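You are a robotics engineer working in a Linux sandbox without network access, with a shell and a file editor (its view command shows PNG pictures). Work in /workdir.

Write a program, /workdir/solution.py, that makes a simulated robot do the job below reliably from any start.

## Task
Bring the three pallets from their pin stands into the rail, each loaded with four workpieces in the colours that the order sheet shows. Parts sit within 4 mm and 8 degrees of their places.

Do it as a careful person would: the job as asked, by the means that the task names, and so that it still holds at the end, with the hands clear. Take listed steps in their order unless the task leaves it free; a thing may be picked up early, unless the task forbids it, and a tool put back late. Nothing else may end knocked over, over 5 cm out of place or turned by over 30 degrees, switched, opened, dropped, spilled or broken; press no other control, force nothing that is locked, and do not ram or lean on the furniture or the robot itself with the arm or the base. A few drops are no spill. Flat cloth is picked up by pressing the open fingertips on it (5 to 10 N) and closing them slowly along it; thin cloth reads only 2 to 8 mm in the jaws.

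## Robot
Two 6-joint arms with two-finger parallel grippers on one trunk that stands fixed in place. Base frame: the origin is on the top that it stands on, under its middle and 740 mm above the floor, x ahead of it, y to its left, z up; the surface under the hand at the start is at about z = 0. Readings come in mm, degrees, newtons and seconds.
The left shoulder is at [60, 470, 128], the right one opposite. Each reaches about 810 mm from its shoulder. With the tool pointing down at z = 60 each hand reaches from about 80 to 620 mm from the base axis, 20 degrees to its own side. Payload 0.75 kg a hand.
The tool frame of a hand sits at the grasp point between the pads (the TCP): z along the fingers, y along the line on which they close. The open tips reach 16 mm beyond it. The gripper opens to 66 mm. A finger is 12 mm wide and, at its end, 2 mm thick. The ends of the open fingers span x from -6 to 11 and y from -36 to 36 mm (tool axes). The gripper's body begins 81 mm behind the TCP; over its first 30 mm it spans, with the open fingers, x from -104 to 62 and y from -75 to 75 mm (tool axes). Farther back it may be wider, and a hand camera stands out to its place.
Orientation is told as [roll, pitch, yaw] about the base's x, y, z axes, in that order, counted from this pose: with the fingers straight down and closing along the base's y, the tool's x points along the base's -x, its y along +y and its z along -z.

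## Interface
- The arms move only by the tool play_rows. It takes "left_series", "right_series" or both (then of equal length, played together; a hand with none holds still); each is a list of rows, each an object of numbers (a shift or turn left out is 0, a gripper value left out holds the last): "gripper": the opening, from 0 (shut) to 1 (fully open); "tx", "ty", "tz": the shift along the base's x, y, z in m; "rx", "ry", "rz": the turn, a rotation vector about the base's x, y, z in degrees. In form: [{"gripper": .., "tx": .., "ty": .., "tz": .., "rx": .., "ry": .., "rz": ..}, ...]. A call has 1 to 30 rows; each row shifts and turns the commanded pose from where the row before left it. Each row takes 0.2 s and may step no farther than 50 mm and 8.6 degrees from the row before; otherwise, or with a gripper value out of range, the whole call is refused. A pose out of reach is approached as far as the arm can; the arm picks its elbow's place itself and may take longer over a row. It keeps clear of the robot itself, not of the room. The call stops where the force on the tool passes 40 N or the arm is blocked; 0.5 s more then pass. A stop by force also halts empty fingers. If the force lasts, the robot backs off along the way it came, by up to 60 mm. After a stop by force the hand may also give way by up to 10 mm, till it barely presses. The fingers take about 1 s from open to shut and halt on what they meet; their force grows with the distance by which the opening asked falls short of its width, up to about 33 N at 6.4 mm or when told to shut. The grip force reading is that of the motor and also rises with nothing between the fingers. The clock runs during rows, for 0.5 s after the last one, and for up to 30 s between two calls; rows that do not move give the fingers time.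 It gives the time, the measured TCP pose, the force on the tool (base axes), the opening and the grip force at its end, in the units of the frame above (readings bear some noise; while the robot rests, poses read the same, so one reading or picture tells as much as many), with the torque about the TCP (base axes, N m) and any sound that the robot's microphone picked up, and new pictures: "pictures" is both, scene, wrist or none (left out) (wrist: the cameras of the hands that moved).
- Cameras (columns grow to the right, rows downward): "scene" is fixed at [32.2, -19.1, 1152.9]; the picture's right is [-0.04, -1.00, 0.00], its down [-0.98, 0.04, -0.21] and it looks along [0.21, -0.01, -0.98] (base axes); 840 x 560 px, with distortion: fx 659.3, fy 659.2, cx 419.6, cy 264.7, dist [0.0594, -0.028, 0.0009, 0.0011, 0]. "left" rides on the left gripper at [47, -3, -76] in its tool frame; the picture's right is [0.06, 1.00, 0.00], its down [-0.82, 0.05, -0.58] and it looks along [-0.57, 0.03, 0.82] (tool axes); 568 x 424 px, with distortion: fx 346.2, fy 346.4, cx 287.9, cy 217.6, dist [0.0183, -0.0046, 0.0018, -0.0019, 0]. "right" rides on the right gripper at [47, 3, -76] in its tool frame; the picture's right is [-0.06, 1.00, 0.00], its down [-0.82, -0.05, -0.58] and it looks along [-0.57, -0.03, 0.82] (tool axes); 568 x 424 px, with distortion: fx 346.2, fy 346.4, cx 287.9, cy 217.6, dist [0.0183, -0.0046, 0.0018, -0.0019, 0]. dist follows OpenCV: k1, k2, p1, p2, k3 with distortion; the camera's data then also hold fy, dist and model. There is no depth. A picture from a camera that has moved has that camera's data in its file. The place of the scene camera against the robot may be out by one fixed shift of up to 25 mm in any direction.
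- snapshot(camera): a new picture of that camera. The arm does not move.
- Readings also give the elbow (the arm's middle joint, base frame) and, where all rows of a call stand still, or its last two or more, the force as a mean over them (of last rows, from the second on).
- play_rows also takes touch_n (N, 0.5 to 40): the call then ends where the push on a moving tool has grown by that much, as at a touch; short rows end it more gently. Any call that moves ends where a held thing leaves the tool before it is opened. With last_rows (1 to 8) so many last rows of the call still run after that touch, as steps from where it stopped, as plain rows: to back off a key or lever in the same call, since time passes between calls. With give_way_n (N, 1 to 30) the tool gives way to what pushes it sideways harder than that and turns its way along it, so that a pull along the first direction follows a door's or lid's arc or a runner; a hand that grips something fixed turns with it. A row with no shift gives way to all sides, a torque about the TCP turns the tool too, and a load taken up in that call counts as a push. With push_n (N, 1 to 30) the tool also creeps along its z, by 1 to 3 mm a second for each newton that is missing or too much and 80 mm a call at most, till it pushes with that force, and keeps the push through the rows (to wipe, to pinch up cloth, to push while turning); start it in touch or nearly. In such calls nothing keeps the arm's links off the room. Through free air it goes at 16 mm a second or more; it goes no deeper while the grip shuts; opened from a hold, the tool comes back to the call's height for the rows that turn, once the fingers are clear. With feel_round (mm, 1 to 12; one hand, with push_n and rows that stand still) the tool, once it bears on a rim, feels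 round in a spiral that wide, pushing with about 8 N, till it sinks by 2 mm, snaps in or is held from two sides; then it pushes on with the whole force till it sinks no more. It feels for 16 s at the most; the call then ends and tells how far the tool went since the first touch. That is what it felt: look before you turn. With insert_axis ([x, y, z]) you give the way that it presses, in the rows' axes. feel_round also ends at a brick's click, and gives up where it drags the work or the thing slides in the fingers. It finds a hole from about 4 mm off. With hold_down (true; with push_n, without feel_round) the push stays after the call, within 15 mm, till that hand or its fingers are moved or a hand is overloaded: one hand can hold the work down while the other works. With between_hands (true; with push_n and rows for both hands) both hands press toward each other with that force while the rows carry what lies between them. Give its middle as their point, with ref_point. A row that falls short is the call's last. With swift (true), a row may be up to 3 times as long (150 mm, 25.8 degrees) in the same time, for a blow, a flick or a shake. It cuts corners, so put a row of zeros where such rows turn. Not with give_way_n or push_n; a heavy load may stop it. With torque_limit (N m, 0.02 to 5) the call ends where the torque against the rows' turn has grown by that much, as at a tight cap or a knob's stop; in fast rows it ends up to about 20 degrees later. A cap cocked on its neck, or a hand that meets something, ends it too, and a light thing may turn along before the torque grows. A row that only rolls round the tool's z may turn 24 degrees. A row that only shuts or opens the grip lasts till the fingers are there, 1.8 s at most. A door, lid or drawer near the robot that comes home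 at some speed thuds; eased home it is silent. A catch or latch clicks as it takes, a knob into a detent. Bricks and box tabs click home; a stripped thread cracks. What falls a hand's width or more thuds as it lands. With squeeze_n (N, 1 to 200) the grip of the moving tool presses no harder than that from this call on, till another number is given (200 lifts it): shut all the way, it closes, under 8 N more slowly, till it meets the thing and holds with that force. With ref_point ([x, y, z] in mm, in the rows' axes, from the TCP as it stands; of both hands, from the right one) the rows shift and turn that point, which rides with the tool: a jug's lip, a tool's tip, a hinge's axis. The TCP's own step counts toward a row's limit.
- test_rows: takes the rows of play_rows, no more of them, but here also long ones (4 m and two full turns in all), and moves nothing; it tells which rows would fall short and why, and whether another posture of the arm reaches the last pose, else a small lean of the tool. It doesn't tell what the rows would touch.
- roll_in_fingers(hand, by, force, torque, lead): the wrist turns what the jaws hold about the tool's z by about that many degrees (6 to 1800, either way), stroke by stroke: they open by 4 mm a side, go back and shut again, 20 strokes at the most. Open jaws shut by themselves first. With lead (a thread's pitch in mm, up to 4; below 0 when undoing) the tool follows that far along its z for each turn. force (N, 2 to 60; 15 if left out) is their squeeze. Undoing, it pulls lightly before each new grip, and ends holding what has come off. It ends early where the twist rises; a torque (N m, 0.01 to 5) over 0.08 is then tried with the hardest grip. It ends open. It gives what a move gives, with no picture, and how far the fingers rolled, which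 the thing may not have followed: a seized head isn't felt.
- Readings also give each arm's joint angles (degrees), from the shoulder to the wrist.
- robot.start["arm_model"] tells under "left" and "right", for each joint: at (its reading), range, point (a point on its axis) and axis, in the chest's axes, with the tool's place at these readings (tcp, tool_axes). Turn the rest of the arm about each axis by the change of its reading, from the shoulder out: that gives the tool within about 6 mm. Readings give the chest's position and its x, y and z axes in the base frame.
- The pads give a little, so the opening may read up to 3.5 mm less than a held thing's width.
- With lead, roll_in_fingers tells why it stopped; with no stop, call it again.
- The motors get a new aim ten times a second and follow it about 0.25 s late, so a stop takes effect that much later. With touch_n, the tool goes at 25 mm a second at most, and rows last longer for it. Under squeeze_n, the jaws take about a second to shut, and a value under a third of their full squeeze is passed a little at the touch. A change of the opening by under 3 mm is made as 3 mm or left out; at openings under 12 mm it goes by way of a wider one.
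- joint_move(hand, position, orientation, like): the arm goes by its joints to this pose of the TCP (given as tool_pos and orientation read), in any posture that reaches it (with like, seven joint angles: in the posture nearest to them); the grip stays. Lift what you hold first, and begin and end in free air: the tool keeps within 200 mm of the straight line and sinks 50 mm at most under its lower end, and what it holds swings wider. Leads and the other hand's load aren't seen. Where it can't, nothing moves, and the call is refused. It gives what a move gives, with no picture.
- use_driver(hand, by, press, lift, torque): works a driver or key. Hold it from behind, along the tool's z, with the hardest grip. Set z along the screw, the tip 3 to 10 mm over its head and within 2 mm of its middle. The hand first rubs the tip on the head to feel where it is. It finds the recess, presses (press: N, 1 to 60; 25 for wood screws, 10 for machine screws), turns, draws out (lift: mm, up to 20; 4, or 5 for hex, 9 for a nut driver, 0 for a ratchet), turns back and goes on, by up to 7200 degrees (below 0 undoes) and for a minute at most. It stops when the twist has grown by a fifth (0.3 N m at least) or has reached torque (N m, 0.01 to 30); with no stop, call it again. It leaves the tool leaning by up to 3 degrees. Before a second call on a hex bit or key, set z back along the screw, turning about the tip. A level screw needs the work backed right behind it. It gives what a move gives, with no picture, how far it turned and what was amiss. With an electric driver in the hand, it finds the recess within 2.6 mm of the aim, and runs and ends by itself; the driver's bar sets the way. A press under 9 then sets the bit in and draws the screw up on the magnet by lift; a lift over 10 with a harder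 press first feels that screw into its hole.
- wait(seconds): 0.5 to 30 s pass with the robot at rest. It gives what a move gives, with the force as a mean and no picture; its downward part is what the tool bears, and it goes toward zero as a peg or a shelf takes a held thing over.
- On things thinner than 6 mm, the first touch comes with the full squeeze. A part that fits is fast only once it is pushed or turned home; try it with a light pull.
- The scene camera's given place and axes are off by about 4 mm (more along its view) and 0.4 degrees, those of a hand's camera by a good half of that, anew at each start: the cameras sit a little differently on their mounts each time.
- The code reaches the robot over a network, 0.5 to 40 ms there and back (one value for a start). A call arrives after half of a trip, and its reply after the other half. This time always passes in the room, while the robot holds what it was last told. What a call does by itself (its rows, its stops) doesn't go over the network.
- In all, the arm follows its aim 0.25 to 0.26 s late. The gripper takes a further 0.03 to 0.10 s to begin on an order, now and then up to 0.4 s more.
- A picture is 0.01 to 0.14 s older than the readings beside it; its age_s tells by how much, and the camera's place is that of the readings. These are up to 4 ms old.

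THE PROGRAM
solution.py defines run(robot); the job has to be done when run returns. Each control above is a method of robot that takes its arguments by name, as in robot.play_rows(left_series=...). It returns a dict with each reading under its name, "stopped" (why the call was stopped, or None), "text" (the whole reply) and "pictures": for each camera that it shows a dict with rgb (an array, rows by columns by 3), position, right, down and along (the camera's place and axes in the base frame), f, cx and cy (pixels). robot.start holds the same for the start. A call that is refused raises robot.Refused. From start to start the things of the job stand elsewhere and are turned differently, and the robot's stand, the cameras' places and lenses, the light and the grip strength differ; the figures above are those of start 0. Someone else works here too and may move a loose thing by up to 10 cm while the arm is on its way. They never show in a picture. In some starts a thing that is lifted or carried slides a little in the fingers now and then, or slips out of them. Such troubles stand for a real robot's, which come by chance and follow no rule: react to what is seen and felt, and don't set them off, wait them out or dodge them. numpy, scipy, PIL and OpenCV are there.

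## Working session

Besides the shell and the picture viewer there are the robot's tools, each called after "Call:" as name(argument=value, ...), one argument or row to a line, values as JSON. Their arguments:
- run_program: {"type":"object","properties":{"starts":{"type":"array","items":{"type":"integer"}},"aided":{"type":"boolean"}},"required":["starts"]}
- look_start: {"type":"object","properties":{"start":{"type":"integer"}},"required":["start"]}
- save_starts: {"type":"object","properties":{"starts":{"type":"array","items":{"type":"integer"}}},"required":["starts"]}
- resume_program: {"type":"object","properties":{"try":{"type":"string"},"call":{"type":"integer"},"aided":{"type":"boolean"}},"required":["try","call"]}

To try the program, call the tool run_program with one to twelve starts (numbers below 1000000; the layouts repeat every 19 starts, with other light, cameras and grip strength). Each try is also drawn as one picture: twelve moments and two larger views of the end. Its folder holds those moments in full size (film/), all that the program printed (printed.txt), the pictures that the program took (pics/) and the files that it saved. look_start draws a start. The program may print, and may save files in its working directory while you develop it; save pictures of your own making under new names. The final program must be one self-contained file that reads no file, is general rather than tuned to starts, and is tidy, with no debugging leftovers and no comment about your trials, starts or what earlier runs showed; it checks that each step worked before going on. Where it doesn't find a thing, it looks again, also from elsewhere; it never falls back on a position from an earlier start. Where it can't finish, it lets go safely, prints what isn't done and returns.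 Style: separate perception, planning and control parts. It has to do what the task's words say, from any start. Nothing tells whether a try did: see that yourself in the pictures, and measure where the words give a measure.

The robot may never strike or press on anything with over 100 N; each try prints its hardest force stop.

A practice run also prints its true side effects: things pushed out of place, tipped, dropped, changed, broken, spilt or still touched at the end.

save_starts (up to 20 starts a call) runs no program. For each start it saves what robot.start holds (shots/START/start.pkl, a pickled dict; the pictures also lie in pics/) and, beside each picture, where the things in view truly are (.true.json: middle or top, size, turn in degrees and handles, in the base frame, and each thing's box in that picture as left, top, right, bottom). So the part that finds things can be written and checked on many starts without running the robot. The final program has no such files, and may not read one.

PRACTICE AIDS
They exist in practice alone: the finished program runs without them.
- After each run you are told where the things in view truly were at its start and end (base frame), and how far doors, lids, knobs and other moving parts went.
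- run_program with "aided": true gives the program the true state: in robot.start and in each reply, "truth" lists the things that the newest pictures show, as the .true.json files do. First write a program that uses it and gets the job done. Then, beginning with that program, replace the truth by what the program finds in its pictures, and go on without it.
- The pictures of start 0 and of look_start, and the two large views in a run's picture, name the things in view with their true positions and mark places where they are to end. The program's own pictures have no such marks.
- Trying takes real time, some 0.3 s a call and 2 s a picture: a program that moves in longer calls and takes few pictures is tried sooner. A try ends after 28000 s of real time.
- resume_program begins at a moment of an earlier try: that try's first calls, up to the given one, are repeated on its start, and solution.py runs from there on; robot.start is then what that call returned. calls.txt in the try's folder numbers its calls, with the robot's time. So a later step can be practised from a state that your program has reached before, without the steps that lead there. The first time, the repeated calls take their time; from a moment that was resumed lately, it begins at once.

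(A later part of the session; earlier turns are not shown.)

```bash
cd /workdir; for f in dev/lib0.py dev/kin.py dev/groove.py dev/explore_head.py dev/mont.py dev/t4.py dev/t6.py dev/t8.py dev/t11.py; do echo "=== $f"; cat $f; done
```

```text
=== dev/lib0.py
import numpy as np, cv2, pickle
from scipy.spatial.transform import Rotation as Rot
from scipy.optimize import least_squares
from scipy import ndimage as ndi
class Cam:
    def __init__(s,p):
        s.rgb=p['rgb']; s.p=np.array(p['position'],float)
        M=np.array([p['right'],p['down'],p['along']],float).T
        u,_,vt=np.linalg.svd(M); s.R=u@vt
        s.K=np.array([[p['f'],0,p['cx']],[0,p.get('fy',p['f']),p['cy']],[0,0,1.]]); s.d=np.array(p.get('dist',np.zeros(5)),float)
    def moved(s,v):
        import copy; c=copy.copy(s); c.p=s.p+v[:3]; c.R=Rot.from_rotvec(v[3:6],degrees=True).as_matrix()@s.R; return c
    def proj(s,P):
        q=(np.asarray(P,float)-s.p)@s.R; x=q[...,0]/q[...,2]; y=q[...,1]/q[...,2]
        k1,k2,p1,p2,k3=s.d; r=np.minimum(x*x+y*y,2); g=1+k1*r+k2*r*r
        return np.stack([s.K[0,0]*(x*g+2*p1*x*y+p2*(r+2*x*x))+s.K[0,2],s.K[1,1]*(y*g+p1*(r+2*y*y)+2*p2*x*y)+s.K[1,2]],-1)
    def rays(s,uv):
        n=cv2.undistortPoints(np.asarray(uv,float).reshape(-1,1,2),s.K,s.d).reshape(-1,2)
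        return np.c_[n,np.ones(len(n))]@s.R.T
    def plane(s,uv,z):
        r=s.rays(uv); return s.p+r*((z-s.p[2])/r[:,2])[:,None]
    def top(s,x0,x1,y0,y1,z,res):
        X,Y=np.meshgrid(np.arange(x1,x0,-res),np.arange(y1,y0,-res),indexing='ij')
        uv=s.proj(np.stack([X,Y,X*0+z],-1)).astype(np.float32)
        return cv2.remap(s.rgb,uv[...,0],uv[...,1],cv2.INTER_CUBIC)
=== dev/kin.py
from lib0 import *
R0=np.diag([-1.,1,-1]); J6=[0,1,3,4,5,6]
def rot(o): return Rot.from_euler('xyz',o,degrees=True).as_matrix()@R0
class Kin:
    def __init__(s,start,h):
        m=start['arm_model'][h]; c=np.array(start['chest position'])*0+[0,0,128]
        s.at=np.array(m['at'])[J6]; s.pt=np.array(m['point'])[J6]+c; a=np.array(m['axis'])[J6]; s.ax=a/np.linalg.norm(a,axis=1)[:,None]
        s.tcp=np.array(m['tcp'])+c; u,_,vt=np.linalg.svd(np.array(m['tool_axes']).T); s.R=u@vt
    def fk(s,q):
        R=np.eye(3); t=np.zeros(3); A=[];P=[]
        for a,p,d in zip(s.ax,s.pt,q-s.at):
            A.append(R@a); P.append(R@p+t)
            Q=Rot.from_rotvec(a*d,degrees=True).as_matrix(); t=t+R@(p-Q@p); R=R@Q
        return R@s.tcp+t,R@s.R,np.array(A),np.array(P)
    def jac(s,q,point=None):
        p,R,A,P=s.fk(q); p=p if point is None else point
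        return np.r_[np.cross(A,p-P).T*np.pi/180,A.T]
    def ik(s,p,R,q):
        q=q.copy()
        for _ in range(30):
            p0,Ra,_,_=s.fk(q); e=np.r_[p-p0,Rot.from_matrix(R@Ra.T).as_rotvec(degrees=True)]
            d=np.linalg.solve(s.jac(q),e); q+=d*min(1,15/max(abs(d).max(),1e-9))
            if abs(d).max()<1e-4: break
        return q
=== dev/groove.py
from lib0 import *
PITCH=50.; X0=40.; W=7.
def groove_points(c):
    """pixel pairs on the two edges of dark stripes that run about along y"""
    g=cv2.GaussianBlur(c.rgb.astype(np.float32).mean(2),(0,0),0.7)
    h=c.p[2]; res=0.5
    xs=np.arange(c.p[0]-1.6*h,c.p[0]+1.6*h,res); ys=np.arange(c.p[1]-1.6*h,c.p[1]+1.6*h,h/40)
    X,Y=np.meshgrid(xs,ys); P=np.stack([X,Y,X*0],-1)
    uv=c.proj(P).astype(np.float32); depth=(P-c.p)@c.R[:,2]
    ok=(depth>20)&(uv[...,0]>1)&(uv[...,0]<g.shape[1]-2)&(uv[...,1]>1)&(uv[...,1]<g.shape[0]-2)&(np.hypot(X-c.p[0],Y-c.p[1])<1.7*h)
    T=cv2.remap(g,uv[...,0],uv[...,1],cv2.INTER_LINEAR); T[~ok]=0
    k=int(7/res); m=int(3/res)
    A=ndi.minimum_filter1d(T,2*m+1,axis=1); S=ndi.uniform_filter1d(T,7,axis=1)
    side=np.minimum(np.roll(A,k+m//2,1),np.roll(A,-k-m//2,1))
    cand=(S<0.55*side)&(side>45)&ok&(S==ndi.minimum_filter1d(S,2*k+1,axis=1))
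    out=[]
    for r,q in zip(*np.nonzero(cand)):
        if q<k+2 or q>=T.shape[1]-k-2: continue
        e=[]
        for sg in(-1,1):
            pr=T[r,q::sg][:k+2]; lev=0.5*(S[r,q]+T[r,q+sg*k]); j=np.argmax(pr>lev)
            if j==0: break
            e.append(xs[q]+sg*res*(j-(pr[j]-lev)/(pr[j]-pr[j-1])))
        if len(e)==2 and 3<e[1]-e[0]<10: out.append([[e[0],ys[r],0],[e[1],ys[r],0]])
    return c.proj(np.array(out).reshape(-1,2,3))
def fit(c,span=8,verbose=False):
    E=groove_points(c)
    if len(E)<10: return None
    rays=c.rays(E.reshape(-1,2)).reshape(-1,2,3); mid=rays.mean(1)
    sub=mid[np.random.default_rng(0).permutation(len(mid))[:150]]
    a=np.arange(-span,span+.1,1.); G=np.stack(np.meshgrid(a,a,a),-1).reshape(-1,3)
    Rm=Rot.from_rotvec(G,degrees=True).as_matrix()
    t=-(Rm[:,0]@sub.T)/(Rm[:,2]@sub.T)
    best=(-1e9,)
    for dz in np.arange(-15,15.1,3):
        Z=np.exp(2j*np.pi/PITCH*(c.p[0]-X0+(c.p[2]+dz)*t)).mean(1)
        dx=-np.angle(Z)*PITCH/2/np.pi
        sc=np.abs(Z)-0.0002*(dx**2+dz**2)-0.0003*(G**2).sum(1)
        k=sc.argmax()
        if sc[k]>best[0]: best=(sc[k],np.r_[dx[k],0,dz,G[k]])
    def res(v,w=False):
        r=rays@Rot.from_rotvec(v[3:],degrees=True).as_matrix().T
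        x=c.p[0]+v[0]-(c.p[2]+v[2])*r[...,0]/r[...,2]
        if w: return x[:,1]-x[:,0]
        e=(x.mean(1)-X0+PITCH/2)%PITCH-PITCH/2
        return e*np.abs(r[:,0,2])/np.linalg.norm(r[:,0],axis=1)**2*346/(c.p[2])
    v=best[1]
    for s in(3,1,0.4):
        o=least_squares(lambda v:np.r_[res(v),v[:3]/30,v[3:]/20],v,loss='cauchy',f_scale=s); v=o.x
    e=res(v); inl=np.abs(e)<1
    cov=np.linalg.inv(o.jac.T@o.jac)*0.5**2
    return v,inl.sum(),len(e),e[inl].std(),np.median(res(v,True)[inl]),np.sqrt(np.diag(cov)),E,inl
=== dev/explore_head.py
import numpy as np, pickle, time, os
from scipy.spatial.transform import Rotation as Rot
R0=np.diag([-1.,1,-1])
def rot(o): return Rot.from_euler('xyz',o,degrees=True).as_matrix()@R0
class Rec:
    def __init__(s,robot):
        s.r=robot; s.log=[('start',{},robot.start)]; s.last=robot.start
        s.cmd={h:(np.array(robot.start[h+'_tool_pos']),rot(robot.start[h+'_orientation'])) for h in('left','right')}
    def call(s,name,tag='',**k):
        t=time.time()
        o=getattr(s.r,name)(**k)
        s.log.append((name,dict(k,tag=tag,cmd={h:(v[0].copy(),v[1].copy()) for h,v in s.cmd.items()}),o))
        if 'left_tool_pos' in o: s.last=o
        s.dt=time.time()-t
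        return o
    def go(s,h,p,o,pic='none',g=None,step=30,tag='',hold=2,**kw):
        p=np.array(p,float);R=rot(o);p0,Ra=s.cmd[h]
        rv=Rot.from_matrix(R@Ra.T).as_rotvec(degrees=True);d=p-p0
        n=int(max(1,np.ceil(np.linalg.norm(d)/step),np.ceil(np.linalg.norm(rv)/7)))
        row=dict(tx=d[0]/n/1e3,ty=d[1]/n/1e3,tz=d[2]/n/1e3,rx=rv[0]/n,ry=rv[1]/n,rz=rv[2]/n)
        row={k:float(v) for k,v in row.items()}
        if g is not None: row['gripper']=g
        rows=[dict(row) for _ in range(n)]+[{'tx':0.0} for _ in range(hold)]
        s.cmd[h]=(p,R)
        while rows:
            part,rows=rows[:30],rows[30:]
            k=dict(kw)
            if pic!='none' and not rows: k['pictures']=pic
            out=s.call('play_rows',tag=tag,**{h+'_series':part},**k)
        print(len(s.log)-1,tag,h,'cmd',p.round(1),np.round(o,1),'err',(np.array(out[h+'_tool_pos'])-p).round(1),'ori',out[h+'_orientation'],'F',out[h+'_wrist_force'],'gap',out[h+'_finger_gap'],out[h+'_grasp_force'],'t',out['t'],'stop',out['stopped'],'real %.1f'%s.dt)
        return out
    def save(s): pickle.dump(s.log,open('log.pkl','wb'))
=== dev/mont.py
import sys,pickle,cv2,numpy as np
def mont(log,ids,out,cols=3,cam=None,scale=1.0):
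    ims=[]
    for i in ids:
        P=log[i][2].get('pictures') or {}
        for c,p in P.items():
            if (cam is None and c!='scene') or c==cam:
                im=p['rgb'][...,::-1].copy()
                if scale!=1: im=cv2.resize(im,None,fx=scale,fy=scale,interpolation=cv2.INTER_CUBIC if scale>1 else cv2.INTER_AREA)
                cv2.putText(im,f'{i} {c}',(5,im.shape[0]-8),0,0.7,(0,255,255),2); ims.append(im)
    while len(ims)%cols: ims.append(ims[0]*0)
    cv2.imwrite(out,np.vstack([np.hstack(ims[k:k+cols]) for k in range(0,len(ims),cols)]))
if __name__=='__main__':
    log=pickle.load(open(sys.argv[1]+'/log.pkl','rb'))
    mont(log,eval(sys.argv[2]),sys.argv[3],int(sys.argv[4]) if len(sys.argv)>4 else 3,scale=float(sys.argv[5]) if len(sys.argv)>5 else 1.0)
=== dev/t4.py
import sys,time; sys.path.insert(0,'dev')
from groove import *
np.set_printoptions(precision=2,suppress=True,linewidth=200)
log=pickle.load(open('runs/003_start0/log.pkl','rb')); V=pickle.load(open('tmp/v3.pkl','rb'))
def cam(i,h): return Cam(log[i][2]['pictures'][h]).moved(V[i,h])
views=[(29,'left',235,4.5),(28,'left',235,4),(32,'left',235,4.5),(33,'left',235,5),(46,'right',-85,1),(27,'left',235,4.5)]
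names=['half_pitch','r1','zt','r2','zb','half','rh','zh','thick']
g0=np.array([27,21.2,68,11,56,52,8,110,2.])
a=np.linspace(0,2*np.pi,48,endpoint=False); U=np.c_[np.cos(a),np.sin(a),a*0]
def model(g,y,c):
    P=[];N=[];K=[]
    for sx in(-1,1):
        for sy in(-1,1):
            ce=np.array([410+sx*g[0],y+sy*g[0],0])
            near=((c.p-ce)@U.T)>0
            P+=[ce+[0,0,g[2]]+g[1]*U[near]];N+=[U[near]];K+=[0]*near.sum()
            P+=[ce+[0,0,g[4]]+g[3]*U[near]];N+=[U[near]];K+=[1]*near.sum()
            P+=[ce+[0,0,g[4]-g[8]]+g[3]*U[~near]];N+=[U[~near]];K+=[2]*(~near).sum()
    t=np.linspace(-28,28,15)
    for n in([1,0,0],[-1,0,0],[0,1,0],[0,-1,0]):
        n=np.array(n,float)
        if (c.p-[410,y,0])@n<45:
            P+=[np.array([410,y,g[2]])+g[5]*n+np.outer(t,np.cross([0,0,1],n))];N+=[np.tile(n,(15,1))];K+=[3]*15
    far=((c.p-[410,y,0])@U.T)<0
    P+=[np.array([410,y,g[7]])+g[6]*U[far]];N+=[U[far]];K+=[4]*far.sum()
    return np.vstack(P),np.vstack(N),np.array(K)
def measure(c,P,N,L):
    uv=c.proj(P); t=c.proj(P+0.5*np.cross([0,0,1],N))-uv; t/=np.linalg.norm(t,axis=1)[:,None]; n=np.c_[t[:,1],-t[:,0]]
    s=np.arange(-L,L+.1,.25); Q=(uv[:,None]+s[None,:,None]*n[:,None]).astype(np.float32)
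    pr=cv2.remap(cv2.GaussianBlur(c.rgb.astype(np.float32),(0,0),0.7),Q[...,0],Q[...,1],cv2.INTER_CUBIC)
    gr=np.linalg.norm(np.gradient(pr,axis=1),axis=2)*4; k=gr.argmax(1)
    ok=(k>0)&(k<len(s)-1)&(gr.max(1)>10)&(uv[:,1]>3)
    return uv+s[k,None]*n,n,ok
C=[cam(i,h) for i,h,_,_ in views]
x=np.r_[g0,np.concatenate([[0,-v[3],0,0,0,0] for v in views])]
GP=[]
for c in C:
    E=groove_points(c); xx=c.plane(E.reshape(-1,2),0)[:,0].reshape(-1,2).mean(1); k=np.round((xx-40)/50)*50+40; ok=abs(xx-k)<0.8; GP.append((E[ok],k[ok]))
for L in(6,4,3,2,2,2):
    M=[]
    for j,c in enumerate(C):
        cc=c.moved(x[9+6*j:15+6*j]); P,N,K=model(x[:9],views[j][2],c); M.append(measure(cc,P,N,L)+(K,))
    def res(x,sep=False):
        out=[]
        for j,c in enumerate(C):
            cc=c.moved(x[9+6*j:15+6*j]); P,N,K=model(x[:9],views[j][2],c); q,n,ok,K=M[j]
            out.append(((cc.proj(P)-q)*n).sum(1)[ok])
            if not sep: out.append(2*(cc.plane(GP[j][0].reshape(-1,2),0)[:,0].reshape(-1,2).mean(1)-GP[j][1]))
        return np.concatenate(out)
    x=least_squares(res,x,loss='cauchy',f_scale=0.4).x
    print(dict(zip(names,x[:9].round(2))))
print(x[9:].reshape(-1,6))
r=res(x,True); K=np.concatenate([m[3][m[2]] for m in M])
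for k in range(5): print(k,(K==k).sum(),np.median(abs(r[K==k])))
# rail top views
ims=[]
for i,h,dy in[(34,'left',-5),(35,'left',-5),(37,'left',-5),(38,'left',-5),(47,'right',-1),(49,'right',-1)]:
    c=cam(i,h)
    if i==37: c.p[0]-=50*round(V[i,h][0]/50)
    c.p[1]+=dy
    y=195 if h=='left' else -45
    im=c.top(180,330,y-85,y+85,20,0.3)[...,::-1].copy(); im=(255*(im/255.)**.6).astype(np.uint8)
    for k in range(180,331,10): cv2.line(im,(0,int((330-k)/.3)),(8,int((330-k)/.3)),(0,255,255)); cv2.putText(im,str(k),(10,int((330-k)/.3)+4),0,.35,(0,255,255))
    for k in range(-80,81,10): cv2.line(im,(int((85-k)/.3),0),(int((85-k)/.3),8),(0,255,255)); cv2.putText(im,str(k),(int((85-k)/.3)-8,20),0,.35,(0,255,255))
    ims.append(im)
cv2.imwrite('tmp/a.png',np.vstack([np.hstack(ims[:3]),np.hstack(ims[3:])]))
=== dev/t6.py
import sys,time; sys.path.insert(0,'dev')
from kin import *
from groove import *
np.set_printoptions(precision=2,suppress=True,linewidth=200,floatmode='fixed')
log=pickle.load(open('runs/003_start0/log.pkl','rb')); V=pickle.load(open('tmp/v3.pkl','rb'))
ys={29:-4.42,28:-4.15,32:-4.66,33:-3.68,46:3.42,27:-4.18}
out={}
for h in('left','right'):
    K=Kin(log[0][2],h); rows=[]
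    for (i,hh),v in V.items():
        if hh!=h or i in(30,31,36,39,40): continue
        o=log[i][2]; c=Cam(o['pictures'][h]); q=np.array(o[h+'_joint angles'])[J6]
        v=v.copy(); v[0]=(v[0]+25)%50-25
        E=groove_points(c); rays=c.rays(E.reshape(-1,2)).reshape(-1,2,3)
        def res(v):
            r=rays@Rot.from_rotvec(v[3:],degrees=True).as_matrix().T
            x=c.p[0]+v[0]-(c.p[2]+v[2])*r[...,0]/r[...,2]
            return ((x.mean(1)-X0+PITCH/2)%PITCH-PITCH/2)*np.abs(r[:,0,2])/np.linalg.norm(r[:,0],axis=1)**2*346/(c.p[2])
        e=res(v); ok=abs(e)<0.7; Jm=np.array([(res(v+np.eye(6)[k]*1e-3)-e)/1e-3 for k in range(6)]).T[ok]
        H=Jm.T@Jm/0.4**2
        if i in ys: H[1,1]+=1/0.3**2; v[1]=ys[i]
        J=K.jac(q,c.p); p,R,A,P=K.fk(q)
        grav=np.array([np.cross(p-R[:,2]*130-P[j],[0,0,-1])@A[j] for j in range(6)])/300
        Phi=np.c_[J,J[:,[1,2,4]]*grav[[1,2,4]],np.r_[R,np.zeros((3,3))],np.r_[np.zeros((3,3)),R]]
        rows.append((i,v,H,Phi))
    sig=np.r_[[2.]*6,[.5]*3,[2.]*3,[.25]*3]; Q=np.diag([.3,.3,.3,.1,.1,.1])**2
    A=np.diag(sig**-2); b=np.zeros(len(sig))
    for i,v,H,Phi in rows:
        W=H@np.linalg.inv(np.eye(6)+Q@H); A+=Phi.T@W@Phi; b+=Phi.T@W@v
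    th=np.linalg.solve(A,b); print(h,th,'\n     ',np.sqrt(np.diag(np.linalg.inv(A))))
    for i,v,H,Phi in rows:
        r=v-Phi@th
        if i not in ys: r[1]=0
        d=np.linalg.solve(H+np.linalg.inv(Q*4),H@r); out[i,h]=Phi@th+d
        print(i,r,d)
pickle.dump(out,open('tmp/v3b.pkl','wb'))
=== dev/t8.py
import sys,time; sys.path.insert(0,'dev')
from kin import *
np.set_printoptions(precision=2,suppress=True,linewidth=200,floatmode='fixed')
log=pickle.load(open('runs/003_start0/log.pkl','rb'))
for h in('left','right'):
    print(h,[ (rot(o[h+'_orientation']).T@(o['pictures'][h]['position']-o[h+'_tool_pos'])).round(1).tolist() for n,k,o in log if h in(o.get('pictures')or{})][::3])
cams=[]
for i in range(19):
    s=pickle.load(open(f'shots/{i}/start.pkl','rb'))
    for h in('left','right'):
        c=Cam(s['pictures'][h]); R=rot(s[h+'_orientation']); sg=1 if h=='right' else -1; c.p=np.array([47,2.8*sg,-75.6]); c.R=np.array([[-.0598*sg,.9982,0],[-.8166,-.0489*sg,-.5752],[-.5741,-.0345*sg,.818]]).T; c.h=h; c.gap=s[h+'_finger_gap']; cams.append(c)
print(np.array([c.p for c in cams]).reshape(-1,6)[:5])
print(np.std([Rot.from_matrix(c.R@cams[0].R.T).as_rotvec(degrees=True) for c in cams[::2]],0))
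c=cams[0]
def onplane(c,uv,y):
    r=c.rays([uv])[0]; return c.p+r*(y-c.p[1])/r[1]
print([onplane(c,u,y) for u,y in(((178,131),-33),((183,163),-33),((136,300),-33),((418,144),33),((409,175),33),((452,300),33))])
def geo(g,sg,gap):
    A=[g[0],sg*gap/2,g[1]];B=[g[2],sg*gap/2,g[3]];C=[g[4],sg*gap/2,-30];D=[g[5],sg*(gap/2+17),-15]
    return np.array([A,B,C,np.add(A,[0,sg*1.5,0]),D])
def model(g,gap):
    P=[];T=[]
    for sg in(-1,1):
        A,B,C,A2,D=geo(g[:6] if sg<0 else g[6:],sg,gap)
        for a,b,n,s in((A,B,10,1),(B,C,20,1),(A2,D,16,-1)):
            t=np.linspace(.12,.88,n)[:,None]; P.append(a+t*(b-a)); T.append(np.tile((b-a)/np.linalg.norm(b-a),(n,1))*s*sg)
    return np.vstack(P),np.vstack(T)
def prof(c,cc,P,T,L):
    uv=cc.proj(P); t=cc.proj(P+T*.3)-uv; t/=np.linalg.norm(t,axis=1)[:,None]; n=np.c_[-t[:,1],t[:,0]]
    s=np.arange(-L,L+.1,.25); Q=(uv[:,None]+s[None,:,None]*n[:,None]).astype(np.float32)
    pr=cv2.remap(cv2.GaussianBlur(c.rgb.astype(np.float32).mean(2),(0,0),0.8),Q[...,0],Q[...,1],cv2.INTER_CUBIC)
    gr=np.gradient(pr,axis=1)*4; k=gr.argmax(1)
    return uv+s[k,None]*n,n,(k>0)&(k<len(s)-1)&(gr.max(1)>8)
g=np.tile([8.76,16.6,-1.25,16.7,-9.2,14.6],2); V=np.zeros((len(cams),6))
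for j,c in enumerate(cams):
    P,T=model(g,c.gap); gi=cv2.GaussianBlur(np.log(c.rgb.astype(np.float32).mean(2)+10),(0,0),2); gx=cv2.Sobel(gi,cv2.CV_32F,1,0); gy=cv2.Sobel(gi,cv2.CV_32F,0,1)
    a=np.arange(-7,7.1,.7); G=np.stack(np.meshgrid(a,a,a),-1).reshape(-1,3)
    uv=c.proj(P[None]-G[:,None]).astype(np.float32); t=c.proj(P+T*.3)-c.proj(P); t/=np.linalg.norm(t,axis=1)[:,None]
    sc=(cv2.remap(gx,uv[...,0],uv[...,1],1)*-t[:,1]+cv2.remap(gy,uv[...,0],uv[...,1],1)*t[:,0]).mean(1); V[j,:3]=G[sc.argmax()]
for L in(6,4,3,2,2,2,2,2):
    M=[]
    for j,c in enumerate(cams):
        P,T=model(g,c.gap)
        for _ in range(2):
            q,n,ok=prof(c,c.moved(V[j]),P,T,L)
            V[j]=least_squares(lambda v:np.r_[np.arcsinh(((c.moved(v).proj(P)-q)*n).sum(1)[ok]/L*2)*L,v[:3]/2.5,v[3:]/.25],V[j]).x
        M.append((q,n,ok))
    V-=V.mean(0)
    def res(g):
        return np.concatenate([((c.moved(V[j]).proj(model(g,c.gap)[0])-M[j][0])*M[j][1]).sum(1)[M[j][2]] for j,c in enumerate(cams)])
    g=least_squares(lambda x:np.r_[res(x),(x-g)*3],g,loss='cauchy',f_scale=L/4).x
    print(g,np.median(abs(res(g))),V[::2].mean(0),V.std(0))
print(V[:6]); print([int(m[2].sum()) for m in M])
c=cams[0]; im=cv2.resize(c.rgb[...,::-1],None,fx=2,fy=2)
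for u in c.moved(V[0]).proj(model(g,c.gap)[0]): cv2.circle(im,tuple(((u+.5)*2-.5).round().astype(int)),1,(0,255,255))
cv2.imwrite('tmp/a.png',im[200:700])
=== dev/t11.py
import sys,time; sys.path.insert(0,'dev')
from kin import *
np.set_printoptions(precision=2,suppress=True,linewidth=200,floatmode='fixed')
log=pickle.load(open('runs/004_start0/log.pkl','rb'))
K={h:Kin(log[0][2],h) for h in('left','right')}; D={h:[] for h in K}
for h in K:
    pq=pc=K[h].at
    for i,(n,k,o) in enumerate(log[:319]):
        if i==0 or h+'_tool_pos' not in o: continue
        q=np.array(o[h+'_joint angles'])[J6]
        qm=K[h].ik(np.array(o[h+'_tool_pos']),rot(o[h+'_orientation']),q); qc=K[h].ik(*k['cmd'][h],q)
        if h+'_series' in k or n=='wait': D[h].append((i,k['tag'],qm,qc,qm-pq,qc-pc,o[h+'_finger_gap']))
        pq,pc=qm,qc
pickle.dump(D,open('tmp/fr.pkl','wb'))
for i,tag,q,qc,dq,dc,g in D['left'][:36]: print(i,tag,'dcmd',dc.round(1),'dq',dq,'lag',qc-q)
```

```bash
cd /workdir; python dev/mont.py runs/004_start0 "[92,97,106,109,115,119,123,126,129,136,139,143]" tmp/a.png 3; python dev/t11.py
```

```text
1 fr0 dcmd [ 41.80  18.10  10.30   0.70 -26.90  87.40] dq [ 42.11  18.19  10.64  -0.19 -25.90  87.86] lag [-0.34 -0.13 -0.31  0.84 -0.99 -0.45]
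2 fr dcmd [ 0.30 -1.00 -2.00 -1.50  0.90  1.20] dq [ 0.21  0.00 -2.20 -1.45  0.83  0.98] lag [-0.27 -1.14 -0.13  0.84 -0.88 -0.19]
3 fr dcmd [-0.10  2.00  2.20  2.80  0.00 -2.70] dq [ 0.02  0.96  1.63  2.70 -0.21 -2.03] lag [-0.36 -0.08  0.45  0.89 -0.66 -0.89]
4 fr dcmd [ 0.50 -3.10  0.80 -2.30  0.10  1.60] dq [ 0.14 -1.94  0.64 -1.72  0.24  0.46] lag [ 0.00 -1.21  0.63  0.34 -0.75  0.27]
5 fr dcmd [-1.10  1.70 -3.10 -0.20 -0.60  0.30] dq [-0.49  0.67 -2.07 -0.57 -0.42  0.83] lag [-0.62 -0.17 -0.38  0.76 -0.92 -0.24]
6 fr dcmd [ 0.60 -0.20  4.30  2.60  0.00  0.00] dq [ 0.24 -0.05  3.81  2.50 -0.61  0.32] lag [-0.23 -0.30  0.08  0.82 -0.26 -0.55]
7 fr dcmd [ 0.10  0.00 -3.80 -0.80 -0.50 -1.00] dq [ 0.29  0.16 -3.34 -0.94 -0.02 -0.52] lag [-0.37 -0.44 -0.38  0.98 -0.72 -1.05]
8 fr dcmd [-0.40  2.20  3.50 -1.10  0.10  0.00] dq [-0.04  1.92  2.87 -0.73 -0.12 -0.34] lag [-0.74 -0.15  0.27  0.63 -0.46 -0.68]
9 fr dcmd [ 0.20 -2.40 -2.40  1.60 -1.00  0.90] dq [-0.05 -1.40 -1.77  1.39 -0.79  0.34] lag [-0.47 -1.18 -0.35  0.83 -0.70 -0.12]
10 fr dcmd [-1.00  2.20  1.70 -2.00  1.90 -1.70] dq [-0.81  1.33  1.02 -1.80  1.65 -1.07] lag [-0.68 -0.33  0.37  0.68 -0.40 -0.74]
11 fr dcmd [ 0.50 -3.00 -1.50  1.70 -1.90 -0.00] dq [ 0.04 -1.92 -0.77  1.23 -1.82 -0.02] lag [-0.22 -1.41 -0.35  1.11 -0.52 -0.74]
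12 fr dcmd [ 0.10  0.20 -1.60 -0.60  0.20  1.90] dq [ 0.14 -0.09 -1.34 -0.42 -0.03  1.16] lag [-0.22 -1.11 -0.59  0.88 -0.29 -0.04]
13 fr dcmd [-0.40  3.30  1.20 -1.40  1.00  0.80] dq [-0.12  2.41  0.12 -1.13  1.02  0.87] lag [-0.51 -0.25  0.50  0.59 -0.32 -0.15]
14 fr dcmd [ 0.50  0.10  0.60  1.00 -0.00  0.20] dq [0.06 0.26 0.38 0.66 0.38 0.37] lag [-0.09 -0.45  0.72  0.89 -0.72 -0.31]
15 fr dcmd [ 1.00 -2.20  1.10  0.20 -0.30 -0.60] dq [ 0.91 -1.27  1.25  0.22 -0.43 -0.17] lag [ 0.02 -1.36  0.60  0.89 -0.56 -0.77]
16 wait dcmd [0.00 0.00 0.00 0.00 0.00 0.00] dq [ 0.03 -0.02  0.03  0.00 -0.00  0.03] lag [-0.01 -1.34  0.57  0.89 -0.56 -0.80]
17 wait dcmd [ 0.00  0.00 -0.00  0.00  0.00  0.00] dq [ 0.03 -0.05  0.01  0.01  0.14 -0.07] lag [-0.04 -1.28  0.56  0.87 -0.70 -0.73]
18 fr0 dcmd [  7.00  23.00 -35.70   0.40   9.50 -83.70] dq [  6.67  21.80 -34.18   1.10   8.40 -83.85] lag [ 0.30 -0.10 -0.93  0.16  0.35 -0.58]
19 fr dcmd [-0.20  1.00  0.90  1.30 -1.20  0.70] dq [ 0.03  0.91  0.14  1.37 -1.03 -0.14] lag [ 0.09  0.02 -0.14  0.09  0.23  0.25]
20 fr dcmd [ 1.00  1.00 -3.10 -0.20  2.60  0.70] dq [ 0.63  0.98 -2.04 -0.13  2.33  0.51] lag [ 0.49  0.07 -1.16  0.01  0.49  0.42]
21 fr dcmd [-1.60  0.00  3.90 -0.10 -1.50 -2.20] dq [-0.83  0.12  2.97 -0.24 -1.43 -1.69] lag [-0.23 -0.03 -0.28  0.13  0.42 -0.07]
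22 fr dcmd [ 1.30 -0.20 -2.70 -0.90 -0.10  2.10] dq [ 0.68  0.07 -2.05 -0.67  0.07  1.78] lag [ 0.39 -0.31 -0.98 -0.06  0.24  0.25]
23 fr dcmd [-1.50 -0.80  1.50 -1.50  0.80 -2.70] dq [-1.03 -0.05  0.87 -1.46  0.32 -2.19] lag [-0.10 -1.10 -0.32 -0.13  0.75 -0.31]
24 fr dcmd [ 1.40 -1.00  1.40  0.10  0.40  0.20] dq [ 0.90 -0.82  1.29  0.01  0.36 -0.01] lag [ 0.43 -1.25 -0.22 -0.02  0.76 -0.15]
25 fr dcmd [-0.80 -0.40  0.20  1.50 -1.70  0.50] dq [-0.10 -0.15 -0.03  1.31 -0.79  0.07] lag [-0.30 -1.46 -0.03  0.15 -0.20  0.30]
26 fr dcmd [ 1.10 -0.90 -3.70 -0.80  1.00  0.90] dq [ 0.51 -0.98 -2.96 -0.95  0.46  0.93] lag [ 0.28 -1.38 -0.77  0.27  0.32  0.31]
27 fr dcmd [-0.20  1.50  0.70  0.40  0.70  0.20] dq [ 0.02  0.20 -0.01  0.40  0.83  0.29] lag [ 0.10 -0.11 -0.04  0.25  0.18  0.23]
28 fr dcmd [ 0.30 -0.80  1.20  0.50  0.10 -1.40] dq [-0.00 -0.09  1.06  0.57  0.02 -0.95] lag [ 0.40 -0.86  0.07  0.22  0.25 -0.25]
29 fr dcmd [-1.10  2.40 -2.20  0.70 -1.30  2.10] dq [-0.48  1.72 -1.67  0.64 -0.88  1.35] lag [-0.23 -0.21 -0.51  0.27 -0.17  0.45]
30 fr dcmd [-0.80 -2.40  0.20 -0.50 -0.40 -0.40] dq [-0.78 -1.04 -0.02 -0.24 -0.44  0.24] lag [-0.24 -1.56 -0.33 -0.00 -0.16 -0.17]
31 fr dcmd [ 1.90 -1.00  3.50 -1.80  0.30 -0.80] dq [ 1.25 -1.09  2.72 -1.75  0.25 -0.77] lag [ 0.38 -1.52  0.41 -0.03 -0.08 -0.22]
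32 fr dcmd [-0.90  3.70 -0.40  0.70 -0.30  1.30] dq [-0.26  2.00  0.61  0.42 -0.94  0.87] lag [-0.27  0.22 -0.59  0.30  0.53  0.21]
33 wait dcmd [0.00 0.00 0.00 0.00 0.00 0.00] dq [-0.01 -0.01  0.06 -0.00 -0.05 -0.01] lag [-0.26  0.23 -0.64  0.30  0.58  0.21]
34 wait dcmd [-0.00  0.00 -0.00  0.00  0.00  0.00] dq [-0.06  0.07 -0.05  0.03  0.08 -0.06] lag [-0.21  0.16 -0.59  0.28  0.50  0.27]
35 fr0 dcmd [-52.50 -44.10  50.20   0.00  -7.70  -7.90] dq [-52.59 -43.83  49.26   0.36  -7.18  -7.38] lag [-0.09 -0.10  0.33 -0.09 -0.07 -0.21]
36 fr dcmd [ 0.80  0.00 -0.70  1.50 -0.60 -1.00] dq [ 0.28  0.04  0.03  1.41 -0.27 -0.97] lag [ 0.39 -0.09 -0.38 -0.02 -0.35 -0.20]
```

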